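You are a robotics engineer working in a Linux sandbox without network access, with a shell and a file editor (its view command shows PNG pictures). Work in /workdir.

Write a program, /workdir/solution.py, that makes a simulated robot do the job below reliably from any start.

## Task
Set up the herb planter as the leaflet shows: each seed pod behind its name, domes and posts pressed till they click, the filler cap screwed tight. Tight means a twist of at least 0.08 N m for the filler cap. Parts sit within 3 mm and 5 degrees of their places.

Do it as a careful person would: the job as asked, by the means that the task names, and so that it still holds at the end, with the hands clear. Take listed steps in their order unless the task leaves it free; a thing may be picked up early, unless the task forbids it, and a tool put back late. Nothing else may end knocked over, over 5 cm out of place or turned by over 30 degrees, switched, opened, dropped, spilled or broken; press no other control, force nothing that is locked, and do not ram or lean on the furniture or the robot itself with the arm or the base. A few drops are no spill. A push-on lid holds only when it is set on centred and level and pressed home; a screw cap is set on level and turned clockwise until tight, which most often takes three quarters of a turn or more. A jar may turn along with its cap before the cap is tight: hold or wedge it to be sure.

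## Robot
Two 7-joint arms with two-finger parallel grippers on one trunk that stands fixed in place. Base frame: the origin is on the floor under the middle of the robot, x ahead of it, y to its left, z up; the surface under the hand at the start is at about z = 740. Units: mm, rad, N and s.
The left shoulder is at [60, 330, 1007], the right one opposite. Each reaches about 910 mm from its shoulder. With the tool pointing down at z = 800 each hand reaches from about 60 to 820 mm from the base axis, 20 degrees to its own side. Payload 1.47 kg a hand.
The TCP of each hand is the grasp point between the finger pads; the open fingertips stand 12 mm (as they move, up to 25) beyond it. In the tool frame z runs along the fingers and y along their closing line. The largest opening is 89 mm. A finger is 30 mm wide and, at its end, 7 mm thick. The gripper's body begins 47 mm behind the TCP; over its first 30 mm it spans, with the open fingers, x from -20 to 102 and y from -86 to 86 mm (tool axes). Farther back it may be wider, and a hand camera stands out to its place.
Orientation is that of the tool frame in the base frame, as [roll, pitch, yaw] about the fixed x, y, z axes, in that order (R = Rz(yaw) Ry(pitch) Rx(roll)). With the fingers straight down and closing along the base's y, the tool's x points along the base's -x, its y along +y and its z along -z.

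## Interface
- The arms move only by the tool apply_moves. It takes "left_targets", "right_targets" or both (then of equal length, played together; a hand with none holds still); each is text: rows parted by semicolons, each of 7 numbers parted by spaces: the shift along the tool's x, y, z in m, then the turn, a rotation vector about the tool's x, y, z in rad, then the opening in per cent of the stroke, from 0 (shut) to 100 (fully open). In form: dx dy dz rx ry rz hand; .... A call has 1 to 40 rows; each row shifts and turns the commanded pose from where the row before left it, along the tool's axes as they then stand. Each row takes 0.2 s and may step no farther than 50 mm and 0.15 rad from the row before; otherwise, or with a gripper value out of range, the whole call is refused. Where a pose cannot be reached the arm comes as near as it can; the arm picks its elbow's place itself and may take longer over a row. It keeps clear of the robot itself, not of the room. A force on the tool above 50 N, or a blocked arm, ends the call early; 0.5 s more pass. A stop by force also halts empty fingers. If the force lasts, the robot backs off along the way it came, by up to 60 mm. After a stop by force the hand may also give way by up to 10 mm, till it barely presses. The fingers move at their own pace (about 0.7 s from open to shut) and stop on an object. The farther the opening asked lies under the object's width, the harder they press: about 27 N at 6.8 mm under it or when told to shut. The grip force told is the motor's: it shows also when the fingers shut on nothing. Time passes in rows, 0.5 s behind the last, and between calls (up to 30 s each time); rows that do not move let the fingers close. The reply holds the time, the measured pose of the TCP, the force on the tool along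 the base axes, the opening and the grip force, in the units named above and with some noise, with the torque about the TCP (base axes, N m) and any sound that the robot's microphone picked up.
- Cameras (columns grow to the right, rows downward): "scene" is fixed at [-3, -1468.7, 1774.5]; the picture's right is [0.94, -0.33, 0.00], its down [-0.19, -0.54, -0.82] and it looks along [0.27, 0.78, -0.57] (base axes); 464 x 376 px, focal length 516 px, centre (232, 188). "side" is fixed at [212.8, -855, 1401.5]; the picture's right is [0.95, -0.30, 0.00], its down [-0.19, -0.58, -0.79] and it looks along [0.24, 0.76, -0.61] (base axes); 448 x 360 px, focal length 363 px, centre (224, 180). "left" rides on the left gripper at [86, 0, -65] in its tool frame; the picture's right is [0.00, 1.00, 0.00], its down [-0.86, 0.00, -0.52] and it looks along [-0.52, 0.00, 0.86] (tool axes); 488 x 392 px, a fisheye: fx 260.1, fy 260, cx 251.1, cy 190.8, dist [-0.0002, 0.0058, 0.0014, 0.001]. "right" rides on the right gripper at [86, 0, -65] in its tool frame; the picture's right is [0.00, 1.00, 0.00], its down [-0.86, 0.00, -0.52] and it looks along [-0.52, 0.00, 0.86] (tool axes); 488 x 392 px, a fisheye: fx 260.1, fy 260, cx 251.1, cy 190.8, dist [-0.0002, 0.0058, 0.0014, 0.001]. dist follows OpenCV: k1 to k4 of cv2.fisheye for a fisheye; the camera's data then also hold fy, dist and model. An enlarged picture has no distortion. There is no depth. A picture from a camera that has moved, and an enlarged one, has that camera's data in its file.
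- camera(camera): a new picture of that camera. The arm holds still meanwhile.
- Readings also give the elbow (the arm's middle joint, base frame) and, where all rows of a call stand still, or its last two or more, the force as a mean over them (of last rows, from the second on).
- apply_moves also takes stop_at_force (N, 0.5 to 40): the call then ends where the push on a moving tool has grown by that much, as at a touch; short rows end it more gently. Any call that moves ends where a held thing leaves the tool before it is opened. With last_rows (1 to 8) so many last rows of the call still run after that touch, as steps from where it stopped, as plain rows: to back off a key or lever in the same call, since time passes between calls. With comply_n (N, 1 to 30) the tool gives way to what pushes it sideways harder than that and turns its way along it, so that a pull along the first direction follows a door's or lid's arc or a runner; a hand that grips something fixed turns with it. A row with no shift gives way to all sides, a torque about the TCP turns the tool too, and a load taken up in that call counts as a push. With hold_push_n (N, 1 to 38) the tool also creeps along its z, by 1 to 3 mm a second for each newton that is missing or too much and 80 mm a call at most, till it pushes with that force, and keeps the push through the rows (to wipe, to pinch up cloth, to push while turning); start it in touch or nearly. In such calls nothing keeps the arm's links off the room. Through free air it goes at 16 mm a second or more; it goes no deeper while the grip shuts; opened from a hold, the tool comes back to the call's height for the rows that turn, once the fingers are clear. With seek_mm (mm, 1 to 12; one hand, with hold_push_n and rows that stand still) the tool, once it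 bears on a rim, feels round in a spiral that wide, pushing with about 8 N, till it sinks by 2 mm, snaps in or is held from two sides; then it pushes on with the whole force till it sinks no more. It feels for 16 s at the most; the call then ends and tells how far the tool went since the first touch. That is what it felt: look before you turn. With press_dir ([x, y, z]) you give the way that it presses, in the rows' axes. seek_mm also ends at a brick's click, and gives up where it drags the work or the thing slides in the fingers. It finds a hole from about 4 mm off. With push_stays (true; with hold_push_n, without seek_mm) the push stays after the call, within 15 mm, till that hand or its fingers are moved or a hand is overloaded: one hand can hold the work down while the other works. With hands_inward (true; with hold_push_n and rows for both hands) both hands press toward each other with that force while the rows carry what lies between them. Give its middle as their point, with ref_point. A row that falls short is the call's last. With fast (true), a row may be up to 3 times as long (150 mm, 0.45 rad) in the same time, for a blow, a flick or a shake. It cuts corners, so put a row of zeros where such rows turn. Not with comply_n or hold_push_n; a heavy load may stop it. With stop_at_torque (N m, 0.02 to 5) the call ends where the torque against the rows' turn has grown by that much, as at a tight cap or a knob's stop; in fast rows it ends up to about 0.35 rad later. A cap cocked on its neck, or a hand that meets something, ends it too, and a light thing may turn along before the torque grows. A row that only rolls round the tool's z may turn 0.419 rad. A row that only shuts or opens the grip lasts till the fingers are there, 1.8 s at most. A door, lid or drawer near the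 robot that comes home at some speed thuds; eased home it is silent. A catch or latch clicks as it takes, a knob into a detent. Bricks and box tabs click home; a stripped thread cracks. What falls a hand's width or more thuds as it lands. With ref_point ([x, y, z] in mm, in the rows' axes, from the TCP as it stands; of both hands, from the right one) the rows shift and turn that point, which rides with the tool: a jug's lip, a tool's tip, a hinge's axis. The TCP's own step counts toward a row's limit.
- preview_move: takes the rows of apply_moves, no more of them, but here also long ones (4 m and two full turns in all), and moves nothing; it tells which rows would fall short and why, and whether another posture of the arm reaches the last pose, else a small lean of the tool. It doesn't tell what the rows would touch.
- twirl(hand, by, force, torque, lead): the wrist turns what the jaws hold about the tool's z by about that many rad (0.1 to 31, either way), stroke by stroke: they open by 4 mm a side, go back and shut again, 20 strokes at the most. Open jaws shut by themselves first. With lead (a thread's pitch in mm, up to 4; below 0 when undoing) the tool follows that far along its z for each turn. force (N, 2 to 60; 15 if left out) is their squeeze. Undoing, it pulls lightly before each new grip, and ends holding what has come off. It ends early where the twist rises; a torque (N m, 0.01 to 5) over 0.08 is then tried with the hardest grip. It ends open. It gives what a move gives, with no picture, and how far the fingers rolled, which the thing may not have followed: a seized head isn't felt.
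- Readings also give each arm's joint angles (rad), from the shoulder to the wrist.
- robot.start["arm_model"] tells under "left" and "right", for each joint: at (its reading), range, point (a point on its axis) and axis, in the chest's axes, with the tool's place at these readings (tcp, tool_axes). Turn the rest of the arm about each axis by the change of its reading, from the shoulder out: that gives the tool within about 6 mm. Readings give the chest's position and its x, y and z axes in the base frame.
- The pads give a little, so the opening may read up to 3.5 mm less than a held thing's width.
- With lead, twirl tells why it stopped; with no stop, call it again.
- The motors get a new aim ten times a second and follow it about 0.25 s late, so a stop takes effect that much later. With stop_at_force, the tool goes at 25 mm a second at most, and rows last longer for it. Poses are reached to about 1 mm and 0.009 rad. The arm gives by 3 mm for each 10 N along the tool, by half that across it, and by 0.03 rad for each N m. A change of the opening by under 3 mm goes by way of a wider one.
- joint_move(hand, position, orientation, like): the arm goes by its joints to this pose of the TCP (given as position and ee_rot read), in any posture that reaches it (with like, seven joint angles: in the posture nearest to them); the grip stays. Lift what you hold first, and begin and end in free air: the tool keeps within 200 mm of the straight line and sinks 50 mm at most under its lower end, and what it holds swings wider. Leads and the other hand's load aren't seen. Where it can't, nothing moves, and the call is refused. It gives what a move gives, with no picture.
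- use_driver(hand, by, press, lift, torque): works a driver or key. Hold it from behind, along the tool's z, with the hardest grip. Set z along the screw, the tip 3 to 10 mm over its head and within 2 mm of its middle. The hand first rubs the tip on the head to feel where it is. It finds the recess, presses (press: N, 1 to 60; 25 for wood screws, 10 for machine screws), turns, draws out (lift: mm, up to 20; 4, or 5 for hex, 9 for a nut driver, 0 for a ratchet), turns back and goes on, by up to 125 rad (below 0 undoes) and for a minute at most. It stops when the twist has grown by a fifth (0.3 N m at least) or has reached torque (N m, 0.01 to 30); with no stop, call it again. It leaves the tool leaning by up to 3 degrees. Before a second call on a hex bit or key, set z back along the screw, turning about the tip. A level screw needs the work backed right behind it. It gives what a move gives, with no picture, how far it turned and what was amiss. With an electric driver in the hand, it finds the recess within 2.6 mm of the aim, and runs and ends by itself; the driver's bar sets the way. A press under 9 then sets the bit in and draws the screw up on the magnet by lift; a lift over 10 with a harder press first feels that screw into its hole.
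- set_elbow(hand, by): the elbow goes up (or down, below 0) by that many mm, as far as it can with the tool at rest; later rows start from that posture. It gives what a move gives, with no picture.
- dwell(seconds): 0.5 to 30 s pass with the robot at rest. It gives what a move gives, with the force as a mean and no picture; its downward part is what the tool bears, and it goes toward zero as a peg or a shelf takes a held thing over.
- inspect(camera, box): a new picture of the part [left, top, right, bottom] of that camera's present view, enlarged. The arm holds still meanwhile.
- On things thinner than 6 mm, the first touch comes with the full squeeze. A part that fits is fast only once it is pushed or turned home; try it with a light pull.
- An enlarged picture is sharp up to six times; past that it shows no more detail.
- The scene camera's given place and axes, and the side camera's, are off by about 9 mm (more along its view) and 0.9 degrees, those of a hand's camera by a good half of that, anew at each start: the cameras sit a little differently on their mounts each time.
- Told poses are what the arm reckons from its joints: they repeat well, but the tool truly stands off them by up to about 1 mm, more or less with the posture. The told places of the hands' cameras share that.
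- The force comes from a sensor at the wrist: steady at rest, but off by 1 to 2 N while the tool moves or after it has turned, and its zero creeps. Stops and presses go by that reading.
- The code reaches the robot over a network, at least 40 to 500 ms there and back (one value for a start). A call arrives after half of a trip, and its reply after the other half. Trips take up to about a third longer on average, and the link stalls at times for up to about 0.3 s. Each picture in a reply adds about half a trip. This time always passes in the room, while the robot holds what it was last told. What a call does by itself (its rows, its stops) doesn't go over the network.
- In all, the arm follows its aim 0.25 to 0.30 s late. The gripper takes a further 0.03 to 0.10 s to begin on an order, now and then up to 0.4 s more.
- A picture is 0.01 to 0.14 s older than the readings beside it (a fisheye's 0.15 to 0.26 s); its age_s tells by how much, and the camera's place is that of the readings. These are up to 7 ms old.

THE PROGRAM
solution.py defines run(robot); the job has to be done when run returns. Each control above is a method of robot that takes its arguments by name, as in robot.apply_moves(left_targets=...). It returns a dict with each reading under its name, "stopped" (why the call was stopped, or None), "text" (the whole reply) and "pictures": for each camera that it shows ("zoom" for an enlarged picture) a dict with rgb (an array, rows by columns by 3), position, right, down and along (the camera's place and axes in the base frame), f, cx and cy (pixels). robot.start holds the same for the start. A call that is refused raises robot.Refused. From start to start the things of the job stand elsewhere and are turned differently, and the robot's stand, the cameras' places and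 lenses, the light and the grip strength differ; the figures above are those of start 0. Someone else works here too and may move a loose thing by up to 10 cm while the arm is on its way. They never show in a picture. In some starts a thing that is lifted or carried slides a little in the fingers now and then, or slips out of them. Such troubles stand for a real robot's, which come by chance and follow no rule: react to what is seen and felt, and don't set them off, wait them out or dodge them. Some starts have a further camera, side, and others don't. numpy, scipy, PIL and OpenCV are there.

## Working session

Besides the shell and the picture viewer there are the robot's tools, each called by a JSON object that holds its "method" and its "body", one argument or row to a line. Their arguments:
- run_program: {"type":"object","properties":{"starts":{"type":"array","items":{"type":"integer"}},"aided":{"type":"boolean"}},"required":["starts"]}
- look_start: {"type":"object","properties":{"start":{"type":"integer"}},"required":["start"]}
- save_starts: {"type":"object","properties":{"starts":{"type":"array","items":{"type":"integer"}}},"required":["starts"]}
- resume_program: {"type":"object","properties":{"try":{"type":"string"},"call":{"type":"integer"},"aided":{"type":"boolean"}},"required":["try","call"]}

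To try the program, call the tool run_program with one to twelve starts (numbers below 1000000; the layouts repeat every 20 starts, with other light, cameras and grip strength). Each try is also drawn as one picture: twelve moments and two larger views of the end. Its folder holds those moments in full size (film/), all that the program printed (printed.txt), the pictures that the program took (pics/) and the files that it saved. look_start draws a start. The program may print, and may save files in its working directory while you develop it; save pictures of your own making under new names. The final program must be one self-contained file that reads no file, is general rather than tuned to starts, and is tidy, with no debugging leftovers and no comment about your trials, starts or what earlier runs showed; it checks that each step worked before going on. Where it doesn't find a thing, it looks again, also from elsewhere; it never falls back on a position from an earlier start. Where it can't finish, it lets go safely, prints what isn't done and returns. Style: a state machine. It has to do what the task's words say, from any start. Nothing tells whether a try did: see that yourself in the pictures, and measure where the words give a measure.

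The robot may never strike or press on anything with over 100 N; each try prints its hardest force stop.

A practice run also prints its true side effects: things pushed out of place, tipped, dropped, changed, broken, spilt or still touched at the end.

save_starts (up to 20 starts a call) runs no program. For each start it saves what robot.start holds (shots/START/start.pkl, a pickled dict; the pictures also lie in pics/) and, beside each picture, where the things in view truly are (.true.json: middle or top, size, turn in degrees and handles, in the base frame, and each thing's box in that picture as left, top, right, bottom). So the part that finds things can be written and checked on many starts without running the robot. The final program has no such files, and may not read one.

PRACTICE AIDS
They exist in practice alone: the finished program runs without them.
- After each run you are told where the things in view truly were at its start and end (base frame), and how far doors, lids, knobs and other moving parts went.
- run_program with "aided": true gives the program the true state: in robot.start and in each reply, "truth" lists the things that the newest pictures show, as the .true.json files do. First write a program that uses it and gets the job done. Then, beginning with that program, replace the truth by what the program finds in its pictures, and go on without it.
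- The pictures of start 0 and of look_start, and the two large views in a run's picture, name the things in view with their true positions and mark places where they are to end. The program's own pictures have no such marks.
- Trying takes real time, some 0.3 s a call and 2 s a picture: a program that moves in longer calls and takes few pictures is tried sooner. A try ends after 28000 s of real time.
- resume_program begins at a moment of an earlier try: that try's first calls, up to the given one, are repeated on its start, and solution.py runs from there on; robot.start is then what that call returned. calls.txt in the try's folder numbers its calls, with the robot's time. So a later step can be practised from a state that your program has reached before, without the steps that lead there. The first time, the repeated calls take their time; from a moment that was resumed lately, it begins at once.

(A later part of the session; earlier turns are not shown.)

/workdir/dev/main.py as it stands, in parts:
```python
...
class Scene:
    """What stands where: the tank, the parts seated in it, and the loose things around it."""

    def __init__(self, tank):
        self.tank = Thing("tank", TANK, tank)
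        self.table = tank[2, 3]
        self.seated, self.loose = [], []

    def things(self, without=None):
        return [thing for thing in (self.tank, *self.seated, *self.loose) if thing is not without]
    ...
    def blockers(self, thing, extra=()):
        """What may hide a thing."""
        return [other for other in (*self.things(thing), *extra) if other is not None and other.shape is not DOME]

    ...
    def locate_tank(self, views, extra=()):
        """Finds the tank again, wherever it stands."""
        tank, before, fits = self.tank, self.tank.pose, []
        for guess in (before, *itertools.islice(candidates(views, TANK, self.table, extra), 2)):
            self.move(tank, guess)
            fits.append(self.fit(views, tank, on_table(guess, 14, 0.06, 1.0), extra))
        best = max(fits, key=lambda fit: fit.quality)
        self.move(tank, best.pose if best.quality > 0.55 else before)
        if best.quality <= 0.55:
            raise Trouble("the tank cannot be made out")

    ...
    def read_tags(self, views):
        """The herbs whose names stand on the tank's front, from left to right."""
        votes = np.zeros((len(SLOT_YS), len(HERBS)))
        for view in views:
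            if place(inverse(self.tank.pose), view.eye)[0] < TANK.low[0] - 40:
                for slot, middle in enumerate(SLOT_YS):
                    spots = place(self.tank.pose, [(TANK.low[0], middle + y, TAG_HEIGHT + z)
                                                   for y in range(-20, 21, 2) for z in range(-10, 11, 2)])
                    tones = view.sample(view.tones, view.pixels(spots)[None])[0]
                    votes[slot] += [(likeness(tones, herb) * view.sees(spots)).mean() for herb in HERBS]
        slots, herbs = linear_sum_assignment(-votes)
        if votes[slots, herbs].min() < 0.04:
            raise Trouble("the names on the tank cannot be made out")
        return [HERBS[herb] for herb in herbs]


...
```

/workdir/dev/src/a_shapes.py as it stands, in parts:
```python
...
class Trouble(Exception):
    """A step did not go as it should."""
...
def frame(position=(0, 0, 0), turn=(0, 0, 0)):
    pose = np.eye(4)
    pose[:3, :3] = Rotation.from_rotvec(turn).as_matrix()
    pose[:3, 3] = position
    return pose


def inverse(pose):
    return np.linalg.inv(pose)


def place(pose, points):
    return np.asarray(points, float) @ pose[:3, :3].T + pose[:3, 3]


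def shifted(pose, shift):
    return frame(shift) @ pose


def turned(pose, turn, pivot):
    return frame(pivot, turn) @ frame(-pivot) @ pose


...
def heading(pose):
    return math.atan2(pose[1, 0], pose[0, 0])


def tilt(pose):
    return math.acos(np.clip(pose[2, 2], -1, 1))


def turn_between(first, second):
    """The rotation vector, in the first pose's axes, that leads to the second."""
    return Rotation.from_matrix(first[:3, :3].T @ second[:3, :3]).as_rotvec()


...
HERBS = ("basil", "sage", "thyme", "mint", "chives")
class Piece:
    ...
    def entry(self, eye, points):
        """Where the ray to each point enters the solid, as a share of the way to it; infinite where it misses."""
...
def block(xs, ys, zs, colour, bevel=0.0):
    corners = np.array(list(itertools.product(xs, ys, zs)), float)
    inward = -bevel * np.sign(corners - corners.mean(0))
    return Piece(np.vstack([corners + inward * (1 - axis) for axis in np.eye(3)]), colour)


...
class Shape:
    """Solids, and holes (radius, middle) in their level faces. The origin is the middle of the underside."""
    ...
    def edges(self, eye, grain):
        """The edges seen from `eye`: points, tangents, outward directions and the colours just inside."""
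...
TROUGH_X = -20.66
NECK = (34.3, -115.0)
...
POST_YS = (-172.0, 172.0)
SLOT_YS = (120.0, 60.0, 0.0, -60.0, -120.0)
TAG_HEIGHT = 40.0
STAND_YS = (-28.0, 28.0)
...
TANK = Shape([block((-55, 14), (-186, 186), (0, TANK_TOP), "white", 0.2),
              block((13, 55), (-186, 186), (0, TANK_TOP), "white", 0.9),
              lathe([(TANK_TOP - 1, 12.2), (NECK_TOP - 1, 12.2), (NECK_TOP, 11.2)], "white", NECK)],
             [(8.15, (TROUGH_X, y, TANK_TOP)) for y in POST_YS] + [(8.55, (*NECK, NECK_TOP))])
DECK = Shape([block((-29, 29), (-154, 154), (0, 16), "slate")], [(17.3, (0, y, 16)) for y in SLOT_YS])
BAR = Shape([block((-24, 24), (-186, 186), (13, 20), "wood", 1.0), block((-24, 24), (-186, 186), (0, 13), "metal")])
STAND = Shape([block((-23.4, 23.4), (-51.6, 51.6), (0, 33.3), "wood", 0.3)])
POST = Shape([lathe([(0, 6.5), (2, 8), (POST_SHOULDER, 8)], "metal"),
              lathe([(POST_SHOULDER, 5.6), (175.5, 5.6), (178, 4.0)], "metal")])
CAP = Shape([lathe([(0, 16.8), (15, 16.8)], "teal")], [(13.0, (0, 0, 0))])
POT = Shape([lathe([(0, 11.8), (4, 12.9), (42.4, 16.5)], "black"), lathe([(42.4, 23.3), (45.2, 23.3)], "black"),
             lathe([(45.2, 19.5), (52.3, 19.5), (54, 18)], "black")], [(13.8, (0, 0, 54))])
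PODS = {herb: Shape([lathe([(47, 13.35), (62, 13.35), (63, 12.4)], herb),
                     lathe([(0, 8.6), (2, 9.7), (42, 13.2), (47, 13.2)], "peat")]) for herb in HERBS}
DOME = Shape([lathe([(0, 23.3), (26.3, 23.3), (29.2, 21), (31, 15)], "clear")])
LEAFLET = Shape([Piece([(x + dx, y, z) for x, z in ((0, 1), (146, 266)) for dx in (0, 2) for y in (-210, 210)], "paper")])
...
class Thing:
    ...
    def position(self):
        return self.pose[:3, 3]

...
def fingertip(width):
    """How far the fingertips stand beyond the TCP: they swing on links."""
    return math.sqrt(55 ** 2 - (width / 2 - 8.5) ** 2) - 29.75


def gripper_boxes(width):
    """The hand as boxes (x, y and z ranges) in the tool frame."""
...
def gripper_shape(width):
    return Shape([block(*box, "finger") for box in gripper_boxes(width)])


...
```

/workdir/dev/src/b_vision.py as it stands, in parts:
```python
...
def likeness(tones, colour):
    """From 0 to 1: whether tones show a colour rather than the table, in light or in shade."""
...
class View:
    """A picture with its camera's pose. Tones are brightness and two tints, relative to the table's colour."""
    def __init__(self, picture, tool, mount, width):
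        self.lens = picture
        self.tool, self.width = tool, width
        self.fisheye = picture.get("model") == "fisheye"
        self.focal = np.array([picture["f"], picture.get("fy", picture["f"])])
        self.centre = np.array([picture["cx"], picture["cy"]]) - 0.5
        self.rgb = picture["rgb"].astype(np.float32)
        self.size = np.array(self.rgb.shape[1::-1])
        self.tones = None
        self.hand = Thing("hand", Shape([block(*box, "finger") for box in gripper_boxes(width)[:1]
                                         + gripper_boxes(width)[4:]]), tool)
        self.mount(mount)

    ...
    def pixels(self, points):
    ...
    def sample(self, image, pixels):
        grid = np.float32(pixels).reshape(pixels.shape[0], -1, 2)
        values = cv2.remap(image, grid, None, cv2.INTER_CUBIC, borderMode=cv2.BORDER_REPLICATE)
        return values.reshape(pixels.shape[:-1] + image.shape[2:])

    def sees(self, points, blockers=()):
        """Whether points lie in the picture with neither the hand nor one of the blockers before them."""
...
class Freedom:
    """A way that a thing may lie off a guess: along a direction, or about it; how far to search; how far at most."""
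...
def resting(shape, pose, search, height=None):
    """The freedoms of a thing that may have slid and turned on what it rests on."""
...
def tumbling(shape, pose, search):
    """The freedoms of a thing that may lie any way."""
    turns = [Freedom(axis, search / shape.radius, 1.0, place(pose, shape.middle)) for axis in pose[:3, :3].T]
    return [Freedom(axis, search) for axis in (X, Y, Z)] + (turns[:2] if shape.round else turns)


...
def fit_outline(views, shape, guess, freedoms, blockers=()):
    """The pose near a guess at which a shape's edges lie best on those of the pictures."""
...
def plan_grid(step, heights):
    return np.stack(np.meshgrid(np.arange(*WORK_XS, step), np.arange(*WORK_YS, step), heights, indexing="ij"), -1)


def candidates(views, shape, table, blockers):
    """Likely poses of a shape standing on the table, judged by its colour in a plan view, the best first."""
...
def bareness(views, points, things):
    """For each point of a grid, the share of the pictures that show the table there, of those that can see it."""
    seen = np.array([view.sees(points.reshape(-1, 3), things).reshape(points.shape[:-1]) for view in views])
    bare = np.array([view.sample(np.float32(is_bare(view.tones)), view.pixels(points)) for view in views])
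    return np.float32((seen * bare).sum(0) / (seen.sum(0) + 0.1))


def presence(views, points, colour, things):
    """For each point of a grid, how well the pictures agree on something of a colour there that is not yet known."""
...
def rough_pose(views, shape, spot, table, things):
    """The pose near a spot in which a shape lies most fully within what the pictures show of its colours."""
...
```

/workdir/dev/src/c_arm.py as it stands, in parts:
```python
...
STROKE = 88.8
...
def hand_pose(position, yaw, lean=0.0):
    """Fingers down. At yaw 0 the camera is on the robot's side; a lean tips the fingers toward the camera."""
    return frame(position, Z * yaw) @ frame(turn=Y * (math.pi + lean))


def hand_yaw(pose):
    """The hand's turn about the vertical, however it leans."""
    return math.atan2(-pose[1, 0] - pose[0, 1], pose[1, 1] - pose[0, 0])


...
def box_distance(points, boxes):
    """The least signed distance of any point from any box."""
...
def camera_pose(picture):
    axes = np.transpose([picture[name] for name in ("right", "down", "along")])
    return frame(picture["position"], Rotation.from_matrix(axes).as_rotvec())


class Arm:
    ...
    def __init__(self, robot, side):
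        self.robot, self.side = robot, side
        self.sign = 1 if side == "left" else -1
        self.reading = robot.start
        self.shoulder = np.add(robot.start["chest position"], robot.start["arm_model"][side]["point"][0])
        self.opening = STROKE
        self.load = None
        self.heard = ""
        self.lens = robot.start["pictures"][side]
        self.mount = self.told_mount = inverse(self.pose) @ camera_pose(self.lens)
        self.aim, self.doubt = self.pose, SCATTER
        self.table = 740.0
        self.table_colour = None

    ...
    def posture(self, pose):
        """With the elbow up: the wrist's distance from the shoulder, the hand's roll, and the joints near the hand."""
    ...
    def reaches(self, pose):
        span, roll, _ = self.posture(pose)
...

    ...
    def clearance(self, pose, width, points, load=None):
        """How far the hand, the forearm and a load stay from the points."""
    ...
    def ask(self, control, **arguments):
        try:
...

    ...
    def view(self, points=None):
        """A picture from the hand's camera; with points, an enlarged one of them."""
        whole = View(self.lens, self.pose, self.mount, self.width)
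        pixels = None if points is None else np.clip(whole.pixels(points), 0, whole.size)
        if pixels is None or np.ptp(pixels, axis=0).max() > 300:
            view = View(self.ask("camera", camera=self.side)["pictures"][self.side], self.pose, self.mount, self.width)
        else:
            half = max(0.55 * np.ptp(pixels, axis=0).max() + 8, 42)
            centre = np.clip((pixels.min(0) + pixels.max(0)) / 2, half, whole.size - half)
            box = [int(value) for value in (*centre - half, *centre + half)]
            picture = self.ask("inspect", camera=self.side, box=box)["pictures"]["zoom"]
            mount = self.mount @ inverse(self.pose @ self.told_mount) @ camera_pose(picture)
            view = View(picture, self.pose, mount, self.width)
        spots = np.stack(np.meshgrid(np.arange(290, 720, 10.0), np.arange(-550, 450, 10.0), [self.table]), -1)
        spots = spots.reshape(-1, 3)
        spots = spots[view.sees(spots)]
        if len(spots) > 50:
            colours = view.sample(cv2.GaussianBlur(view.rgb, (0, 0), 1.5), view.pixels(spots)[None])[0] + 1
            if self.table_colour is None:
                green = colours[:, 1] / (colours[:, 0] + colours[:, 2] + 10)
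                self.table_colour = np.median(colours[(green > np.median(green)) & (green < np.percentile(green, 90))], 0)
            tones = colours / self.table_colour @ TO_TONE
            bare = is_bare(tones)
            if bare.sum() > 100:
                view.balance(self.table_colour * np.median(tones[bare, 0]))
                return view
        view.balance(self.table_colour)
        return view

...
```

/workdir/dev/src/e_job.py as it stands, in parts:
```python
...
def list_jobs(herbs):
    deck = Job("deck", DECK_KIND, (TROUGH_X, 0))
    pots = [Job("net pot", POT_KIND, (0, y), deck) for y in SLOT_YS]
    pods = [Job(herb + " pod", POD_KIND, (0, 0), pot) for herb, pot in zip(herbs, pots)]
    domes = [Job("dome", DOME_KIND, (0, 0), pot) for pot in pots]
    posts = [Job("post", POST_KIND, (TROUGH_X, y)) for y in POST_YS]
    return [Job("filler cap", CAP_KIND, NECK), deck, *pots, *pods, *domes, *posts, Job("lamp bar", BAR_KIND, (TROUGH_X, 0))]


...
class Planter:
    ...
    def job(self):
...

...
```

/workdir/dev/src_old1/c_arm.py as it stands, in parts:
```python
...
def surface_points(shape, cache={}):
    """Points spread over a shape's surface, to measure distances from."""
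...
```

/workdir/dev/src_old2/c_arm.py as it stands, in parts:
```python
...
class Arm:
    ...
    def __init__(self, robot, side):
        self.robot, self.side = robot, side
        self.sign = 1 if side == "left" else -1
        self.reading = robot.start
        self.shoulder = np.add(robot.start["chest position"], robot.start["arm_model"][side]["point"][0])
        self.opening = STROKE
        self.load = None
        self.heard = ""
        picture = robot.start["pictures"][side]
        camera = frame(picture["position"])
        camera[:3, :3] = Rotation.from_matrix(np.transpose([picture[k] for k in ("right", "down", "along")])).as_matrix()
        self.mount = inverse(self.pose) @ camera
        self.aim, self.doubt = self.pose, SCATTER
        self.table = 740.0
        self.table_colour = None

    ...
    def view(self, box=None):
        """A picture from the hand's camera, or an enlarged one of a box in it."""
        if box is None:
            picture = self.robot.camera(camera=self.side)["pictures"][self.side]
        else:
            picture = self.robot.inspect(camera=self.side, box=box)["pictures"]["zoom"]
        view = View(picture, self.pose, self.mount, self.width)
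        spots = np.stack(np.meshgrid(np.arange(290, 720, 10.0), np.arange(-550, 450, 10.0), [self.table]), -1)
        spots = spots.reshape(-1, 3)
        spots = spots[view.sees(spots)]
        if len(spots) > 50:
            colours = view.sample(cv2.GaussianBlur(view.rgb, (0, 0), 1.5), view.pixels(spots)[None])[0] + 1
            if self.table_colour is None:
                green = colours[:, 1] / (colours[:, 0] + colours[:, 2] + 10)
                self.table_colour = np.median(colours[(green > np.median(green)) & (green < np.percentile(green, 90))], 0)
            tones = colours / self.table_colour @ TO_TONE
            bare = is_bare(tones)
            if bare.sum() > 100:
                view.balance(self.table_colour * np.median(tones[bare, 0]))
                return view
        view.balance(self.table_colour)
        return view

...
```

```bash
cd /workdir/dev; python - <<'EOF'
def sub(f,a,b,n=1):
    s=open(f).read(); assert s.count(a)>=1,(f,a); open(f,'w').write(s.replace(a,b,n))
C='src/c_arm.py'
sub(C,'self.mount = self.told_mount = inverse','self.mount = inverse')
sub(C,'''            view = View(self.ask("camera", camera=self.side)["pictures"][self.side], self.pose, self.mount, self.width)
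''','''            picture = self.ask("camera", camera=self.side)["pictures"][self.side]
''')
sub(C,'''            mount = self.mount @ inverse(self.pose @ self.told_mount) @ camera_pose(picture)
            view = View(picture, self.pose, mount, self.width)
''','''        view = View(picture, self.pose, self.mount, self.width)
''')
B='src/b_vision.py'
sub(B,'''        self.hand = Thing("hand", Shape([block(*box, "finger") for box in gripper_boxes(width)[:1]
                                         + gripper_boxes(width)[4:]]), tool)
''','''        pieces = gripper_shape(round(width)).pieces
        self.hand = Thing("hand", Shape(pieces[:1] + pieces[4:]), tool)
''')
EOF
cat > src/d_scene.py <<'EOF'


# ---------------------------------------------------------------- the table

STOCK = [("deck", DECK, 1), ("lamp bar", BAR, 1), ("leaflet", LEAFLET, 1), ("stand", STAND, 1), ("post", POST, 2),
         *((herb + " pod", PODS[herb], 1) for herb in HERBS), ("net pot", POT, 5), ("filler cap", CAP, 1), ("dome", DOME, 5)]


class Scene:
    """What stands where: the tank, the parts seated in it, and the loose things around it."""

    def __init__(self, tank):
        self.tank = Thing("tank", TANK, tank)
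        self.table = tank[2, 3]
        self.seated, self.loose = [], []

    def things(self, without=None):
        return [thing for thing in (self.tank, *self.seated, *self.loose) if thing is not without]

    def named(self, name):
        return [thing for thing in self.loose if thing.name == name]

    def missing(self):
        """The things that are neither seated nor known to be on the table: name, shape and how many."""
        names = [thing.name for thing in self.things()]
        return [(name, shape, count - names.count(name)) for name, shape, count in STOCK if names.count(name) < count]

    def blockers(self, thing=None, extra=()):
        """What may hide a thing."""
        return [other for other in (*self.things(thing), *extra) if other.shape is not DOME]

    def witnesses(self, views, thing):
        """The nearest few pictures that show a good part of a thing."""
        def share(view):
            points = thing.shape.edges(place(inverse(thing.pose), view.eye), 0.02)[0]
            return view.sees(place(thing.pose, points), self.blockers(thing)).mean() if len(points) else 0.0

        return sorted((view for view in views if share(view) > 0.4),
                      key=lambda view: np.linalg.norm(view.eye - thing.position))[:4]

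    def holder(self, thing):
        """The stand, if the thing is a post in it."""
        stands = self.named("stand") if thing.shape is POST and tilt(thing.pose) < 0.05 else []
        return next((stand for stand in stands if np.linalg.norm(stand.position - thing.position) < 40), None)

    def move(self, thing, pose):
        """Puts a thing at a pose, along with what is joined to it."""
        assembly = [self.tank, *self.seated]
        joined = assembly if thing in assembly else [thing, *(post for post in self.loose if self.holder(post) is thing)]
        motion = pose @ inverse(thing.pose)
        for other in joined:
            other.pose = motion @ other.pose

    def fit(self, views, thing, freedoms, extra=()):
        return fit_outline(views, thing.shape, thing.pose, freedoms, self.blockers(thing, extra))

    def follow(self, views, guide, extra=()):
        """Corrects the planter's place by the little that one of its parts is seen to be off."""
        fit = self.fit(views, guide, [Freedom(X, 4, 2.0), Freedom(Y, 4, 2.0), Freedom(Z, 0, 0.3)], extra)
        if fit.quality < 0.45:
            raise Trouble(f"the {guide.name} is not where it was")
        self.move(guide, fit.pose)

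    def locate_tank(self, views, extra=()):
        """Finds the tank again, wherever it stands."""
        tank, before, fits = self.tank, self.tank.pose, []
        for guess in (before, *itertools.islice(candidates(views, TANK, self.table, extra), 2)):
            self.move(tank, guess)
            fits.append(self.fit(views, tank, resting(TANK, guess, 14, 1.0), extra))
        best = max(fits, key=lambda fit: fit.quality)
        moved = np.abs(place(best.pose, TANK.points) - place(before, TANK.points)).max() > 2
        self.move(tank, best.pose if moved and best.quality > 0.55 else before)
        if best.quality <= 0.55:
            raise Trouble("the tank cannot be made out")

    def overlaps(self, thing):
        """Whether a standing thing would be inside another one."""
        low = thing.shape.low * 0.6 if thing.shape is not LEAFLET else np.array([0, -150, 0])
        points = place(thing.pose, np.linspace(low * Y, -low * Y, 9))
        for other in self.things(thing):
            local = place(inverse(other.pose), points)[:, :2]
            if ((local > other.shape.low[:2] - 3) & (local < other.shape.high[:2] + 3)).all(1).any():
                return True
        return False

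    def search(self, views, name, shape, count):
        """Adds the `count` likeliest things of a shape that stand upright where they are kept."""
        if shape is POST:
            posts = (Thing(name, POST, stand.pose @ frame((0, y, 4))) for stand in self.named("stand") for y in STAND_YS)
            self.loose += [post for post in posts if self.fit(views, post, resting(POST, post.pose, 2)).quality > 0.35
                           and all(np.linalg.norm(post.position - other.position) > 8 for other in self.loose)][:count]
            return
        rated = []
        guesses = (Thing(name, shape, pose) for pose in candidates(views, shape, self.table, self.blockers()))
        for thing in itertools.islice((thing for thing in guesses if not self.overlaps(thing)), count + 3):
            witnesses = self.witnesses(views, thing)
            for search in (45, 45) if shape is LEAFLET else (8,) if shape.round else (14,):
                fit = self.fit(witnesses, thing, resting(shape, thing.pose, search))
                thing.pose = fit.pose
            rated.append((fit.quality - 0.2 / max(len(witnesses), 1), thing))
        for rating, thing in sorted(rated, key=lambda entry: -entry[0]):
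            if rating > 0.35 and count and not self.overlaps(thing):
                self.loose.append(thing)
                count -= 1

    def review(self, views):
        """Forgets the loose things that the pictures no longer show in their places."""
        def gone(thing):
            witnesses = self.witnesses(views, thing)
            freedoms = [Freedom(X, 0, 1.5), Freedom(Y, 0, 1.5)]
            return witnesses and self.fit(witnesses, thing, freedoms).quality < (0.2 if thing.shape is LEAFLET else 0.4)

        self.loose = [thing for thing in self.loose if not gone(thing)]

    def sightings(self, views, shape):
        """Spots with a shape's colour that nothing known accounts for, the likeliest first."""
        grid = plan_grid(5.0, self.table + np.array([9, 28, 52, 78, 100]))
        seen = presence(views, grid, shape.pieces[0].colour, self.blockers())
        size = max(1.3, shape.radius / 22)
        score = gaussian_filter(seen, (size, size, 0)) - gaussian_filter(seen, (4 + 2 * size, 4 + 2 * size, 0))
        score *= gaussian_filter(bareness(views, grid[:, :, :1] - 9 * Z, ()), (12, 12, 0)) > 0.25
        while score.max() > 0.05:
            spot = grid[np.unravel_index(score.argmax(), score.shape)]
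            yield spot
            score[np.linalg.norm((grid - spot)[..., :2], axis=-1) < 12 + shape.radius] = 0

    def identify(self, views, name, shape, spot, guesses=()):
        """The thing of a shape that close pictures show at a spot, however it lies; None if they show none."""
        blockers, fits = self.blockers(), []
        rough = rough_pose(views, shape, spot, self.table, blockers)
        for pose in (*guesses, rough, rough @ turned(np.eye(4), Y * math.pi, shape.middle)):
            for search in (4, 2):
                fit = fit_outline(views, shape, pose, tumbling(shape, pose, search), blockers)
                pose = fit.pose
            fits.append(fit)
        best = max(fits, key=lambda fit: fit.support)
        thing = Thing(name, shape, best.pose)
        if best.quality < 0.5 or any(np.linalg.norm(other.middle - thing.middle) < 12 for other in self.things()
                                     if other.shape is shape):
            return None
        if tilt(thing.pose) < 0.1 and abs(thing.corners[:, 2].max() - self.table - shape.height) < 3:
            thing.pose = frame((*thing.middle[:2], self.table), Z * heading(thing.pose))
        elif shape.round:
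            thing.pose = thing.pose @ frame(turn=Z * math.atan2(thing.pose[2, 1], thing.pose[2, 0]))
        return thing

    def free_spots(self, views, radius):
        """Points of the table that are bare for some way around."""
        grid = plan_grid(10.0, [self.table])
        bare = np.uint8(bareness(views, grid, ())[..., 0] > 0.6)
        return grid[10 * cv2.distanceTransform(bare, cv2.DIST_L2, 5) > radius][:, 0]

    def read_tags(self, views):
        """The herbs whose names stand on the tank's front, from left to right."""
        votes = np.zeros((len(SLOT_YS), len(HERBS)))
        for view in views:
            if place(inverse(self.tank.pose), view.eye)[0] < TANK.low[0] - 40:
                for slot, middle in enumerate(SLOT_YS):
                    spots = place(self.tank.pose, [(TANK.low[0], middle + y, TAG_HEIGHT + z)
                                                   for y in range(-20, 21, 2) for z in range(-10, 11, 2)])
                    tones = view.sample(view.tones, view.pixels(spots)[None])[0]
                    votes[slot] += [(likeness(tones, herb) * view.sees(spots)).mean() for herb in HERBS]
        slots, herbs = linear_sum_assignment(-votes)
        if votes[slots, herbs].min() < 0.04:
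            raise Trouble("the names on the tank cannot be made out")
        return [HERBS[herb] for herb in herbs]
EOF
cat > src/e_plan.py <<'EOF'


# ---------------------------------------------------------------- jobs and grips

@dataclass(frozen=True)
class Kind:
    """How a kind of part is held and seated. Heights count from the part's underside."""
    width: float        # between the fingers
    tips: float         # height of the fingertips
    hold: float         # height of the middle of the grip
    seat: float         # height of the underside above the table, once it is seated
    entry: float        # how far it sinks into or over what takes it
    low_width: float    # the same for a second grip, which leaves the first one free for the other hand
    low_hold: float
    sinks: bool = False     # the fingertips must stay above what takes it, and it drops the last of the way
    clicks: bool = False
    leans: tuple = (0.0, 0.15, -0.15, 0.3, -0.3, 0.45)


CAP_KIND = Kind(33.6, 3.5, 10.0, 60.5, 10.5, 33.6, -1.0, leans=(0.0,))
DECK_KIND = Kind(58.0, 7.5, 12.5, 54.0, 6.0, 58.0, -1.0, leans=(0.0,))
POT_KIND = Kind(46.6, 35.0, 43.5, 27.6, 42.4, 30.0, 13.0, sinks=True)
POD_KIND = Kind(26.7, 49.0, 56.0, 30.5, 51.0, 25.0, 20.0, sinks=True)
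DOME_KIND = Kind(46.6, 8.0, 18.0, 73.0, 8.5, 46.6, 12.0, clicks=True)
POST_KIND = Kind(16.0, 132.0, 148.0, 32.0, 28.0, 16.0, 80.0, clicks=True)
BAR_KIND = Kind(48.0, 4.0, 13.0, 196.0, 14.0, 48.0, 1.0)

SPARE = 14.0        # how much wider than a part the fingers open
HOVER = 68.0        # a lift that takes the fingers or a part over the loose parts
TURNS = np.radians(np.arange(0, 360, 15))


@dataclass(eq=False)
class Job:
    """A part and its spot: in the axes of the part of the job `base`, or else of the tank."""
    name: str
    kind: Kind
    spot: tuple
    base: "Job" = None
    part: Thing = None
    fastened: bool = False


def list_jobs(herbs):
    deck = Job("deck", DECK_KIND, (TROUGH_X, 0))
    pots = [Job("net pot", POT_KIND, (0, y), deck) for y in SLOT_YS]
    pods = [Job(herb + " pod", POD_KIND, (0, 0), pot) for herb, pot in zip(herbs, pots)]
    domes = [Job("dome", DOME_KIND, (0, 0), pot) for pot in pots]
    posts = [Job("post", POST_KIND, (TROUGH_X, y)) for y in POST_YS]
    return [Job("filler cap", CAP_KIND, NECK), deck, *pots, *pods, *domes, *posts, Job("lamp bar", BAR_KIND, (TROUGH_X, 0))]


@dataclass
class Plan:
    """A way to take a part. Grips are poses of a hand in the part's axes.

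    The part goes straight to its seat; or through the other hand, which takes it by `next_grip`; or first `aside`.
    """
    merit: float
    job: Job
    arm: Arm
    part: Thing
    grip: np.ndarray
    width: float
    next_grip: np.ndarray = None
    aside: bool = False


def grip_pose(kind, yaw, lean):
    tips = kind.tips + (0 if kind.sinks else 16 * abs(math.sin(lean)))
    return hand_pose((0, 0, kind.hold), yaw, lean) @ frame(Z * ((kind.hold - tips) / math.cos(lean) - fingertip(kind.width)))


def lowest_tip(pose, width):
    return place(pose, [(x, y * (width / 2 + 7.5), fingertip(width)) for x in (-16, 16) for y in (-1, 1)])[:, 2].min()


def drop_height(kind, grip):
    """The last of a part's way down, which is left to its weight because the fingers have no room."""
    return max(kind.entry + 2 - lowest_tip(grip, kind.width), 0) if kind.sinks else 0.0


def comfort(arm, pose, width, points):
    """How well a hand can work at a pose and rise from it."""
    raised = shifted(pose, Z * HOVER)
    if not (arm.reaches(pose) and arm.reaches(raised)):
        return -np.inf
    room = arm.clearance(pose, width + SPARE, points)
    span, roll, _ = arm.posture(raised)
    return min(room, 12) - 8 * max(3 - room, 0) - 0.1 * max(span - 590, 0) - 0.5 * roll ** 2 - 20 * (math.pi - tilt(pose))


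class Planner:
    """Works out which hand takes a part, and how."""

    def __init__(self, scene, arms):
        self.scene, self.arms = scene, arms

    def base(self, job):
        return job.base.part if job.base else self.scene.tank

    def seat(self, job, turn=0.0):
        tank = self.scene.tank
        x, y, _ = place(self.base(job).pose, (*job.spot, 0))
        return frame((x, y, tank.position[2] + job.kind.seat), Z * (heading(tank.pose) + turn))

    def is_seated(self, job, part):
        corners = place(inverse(self.seat(job)), part.corners)
        off = np.abs([corners.min(0) - part.shape.low, corners.max(0) - part.shape.high])
        return tilt(part.pose) < 0.09 and off.max() < 3.5

    def seatings(self, job, part, arm, grip):
        """The turns at the seat that a hand may choose for a part held by a grip, and their merits."""
        kind = job.kind
        near = surface_points(thing for thing in self.scene.things(part) if kind not in (CAP_KIND, DECK_KIND)
                              and not (kind.sinks and thing is self.base(job)))
        turns = TURNS - hand_yaw(grip) if part.shape.round else np.array([0, math.pi])
        poses = [shifted(self.seat(job, turn), Z * drop_height(kind, grip)) @ grip for turn in turns]
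        across = 3 * np.abs(np.sin(turns + hand_yaw(grip))) * (kind is not CAP_KIND)
        return turns, across + [comfort(arm, pose, kind.width, near) for pose in poses]

    def direct(self, job, part, arm):
        """Plans that take a more or less upright part straight to its seat."""
        kind, near = job.kind, surface_points(self.scene.things(part))
        for lean in kind.leans if tilt(part.pose) < 0.9 else ():
            grips = [grip_pose(kind, yaw, lean) for yaw in (TURNS if part.shape.round else TURNS[[6, 18]])]
            merits = [comfort(arm, part.pose @ grip, kind.width, near) - 60 * abs((part.pose @ grip)[2, 1]) for grip in grips]
            if max(merits) > -np.inf:
                giving = self.seatings(job, part, arm, grips[0])[1].max()
                yield from (Plan(merit + giving, job, arm, part, grip, kind.width) for merit, grip in zip(merits, grips))
                if max(merits) + giving > 14:
                    return

    def from_above(self, part, arm, width, hold, turns):
        """Grips of a part that lies any way, with their merits. The fingers shut on the point at height `hold`."""
        near = surface_points(self.scene.things(part))
        for turn, lean in itertools.product(turns, TURNS):
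            grip = frame(Z * hold, turn) @ frame(turn=Y * lean) @ frame(Z * (9 - fingertip(width)))
            pose = part.pose @ grip
            back = max(self.scene.table + 2.5 - lowest_tip(pose, width), 0) / max(-pose[2, 2], 0.1)
            grip, pose = grip @ frame(-Z * back), pose @ frame(-Z * back)
            if pose[2, 2] < -0.8 and abs(pose[2, 1]) < 0.3 and back < 5.5 and box_distance(
                    place(inverse(grip), part.shape.surface), gripper_boxes(min(width + SPARE, STROKE))) > 2:
                merit = comfort(arm, pose, width, near) - 30 * abs(pose[2, 1])
                if merit > -np.inf:
                    yield merit, grip

    def indirect(self, job, part, arm):
        """Plans that hand a part over to the other hand, or that first move it to a better spot."""
        kind, taker = job.kind, next(other for other in self.arms if other is not arm)
        yaws = TURNS if part.shape.round else TURNS[[6, 18]]
        grips = sorted(self.from_above(part, arm, kind.low_width, kind.low_hold, yaws[:, None] * Z), key=lambda way: -way[0])
        giving = self.seatings(job, part, taker, grip_pose(kind, yaws[0], 0))[1].max()
        for merit, grip in grips[:8]:
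            yield Plan(merit - 50, job, arm, part, grip, kind.low_width, aside=True)
            if giving > -np.inf and (next_grip := self.next_grip(kind, part, arm, taker, grip)) is not None:
                yield Plan(merit + min(giving, 0) - 15, job, arm, part, grip, kind.low_width, next_grip)
        if part.shape.round and part.shape.height < STROKE - SPARE:
            ends = [(frame(turn=Z * yaw) @ frame(turn=X * side)).round(9) for yaw in (0,) for side in (1.571, -1.571)]
            turns = [turn_between(np.eye(4), end) for end in ends]
            for merit, grip in self.from_above(part, arm, part.shape.height, part.shape.height / 2, turns):
                yield Plan(merit - 55, job, arm, part, grip, part.shape.height, aside=True)

    @staticmethod
    def offered(arm, grip, height=1020.0):
        """The pose of a part that a hand holds out level toward the other hand."""
        poses = [hand_pose((440, 0, height), -arm.sign * lean, -lean) @ inverse(grip) for lean in (math.pi / 2, -math.pi / 2)]
        return poses[poses[1][2, 2] > poses[0][2, 2] + 0.3]

    def next_grip(self, kind, part, giver, taker, grip):
        """The grip by which the taker can best take a part from the giver, if there is one."""
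        hand = place(grip, gripper_shape(round(kind.low_width) + 10).surface)
        hand = np.vstack([hand, place(grip, gripper_shape(round(kind.low_width)).surface)])
        offered, rated = self.offered(giver, grip), []
        for yaw, rise in itertools.product(TURNS if part.shape.round else TURNS[[6, 18]], (0, 5)):
            next_grip = shifted(grip_pose(kind, yaw, 0), Z * rise)
            pose = offered @ next_grip
            if taker.reaches(pose) and pose[2, 2] < 0.3 and taker.sign * pose[1, 2] < 0.35:
                gap = box_distance(place(inverse(next_grip), hand), gripper_boxes(kind.width) + gripper_boxes(kind.width + SPARE))
                if gap > 2.5:
                    rated.append((min(gap, 8) - rise - taker.posture(pose)[1] ** 2, next_grip))
        return max(rated, key=lambda way: way[0])[1] if rated else None

    def plans(self, job, part):
        found = [plan for arm in self.arms for plan in self.direct(job, part, arm) if plan.merit > -np.inf]
        if max((plan.merit for plan in found), default=-np.inf) < -15:
            found += [plan for arm in self.arms for plan in self.indirect(job, part, arm)]
        return found
EOF
rm src/e_job.py
```

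```text
(no output)
```

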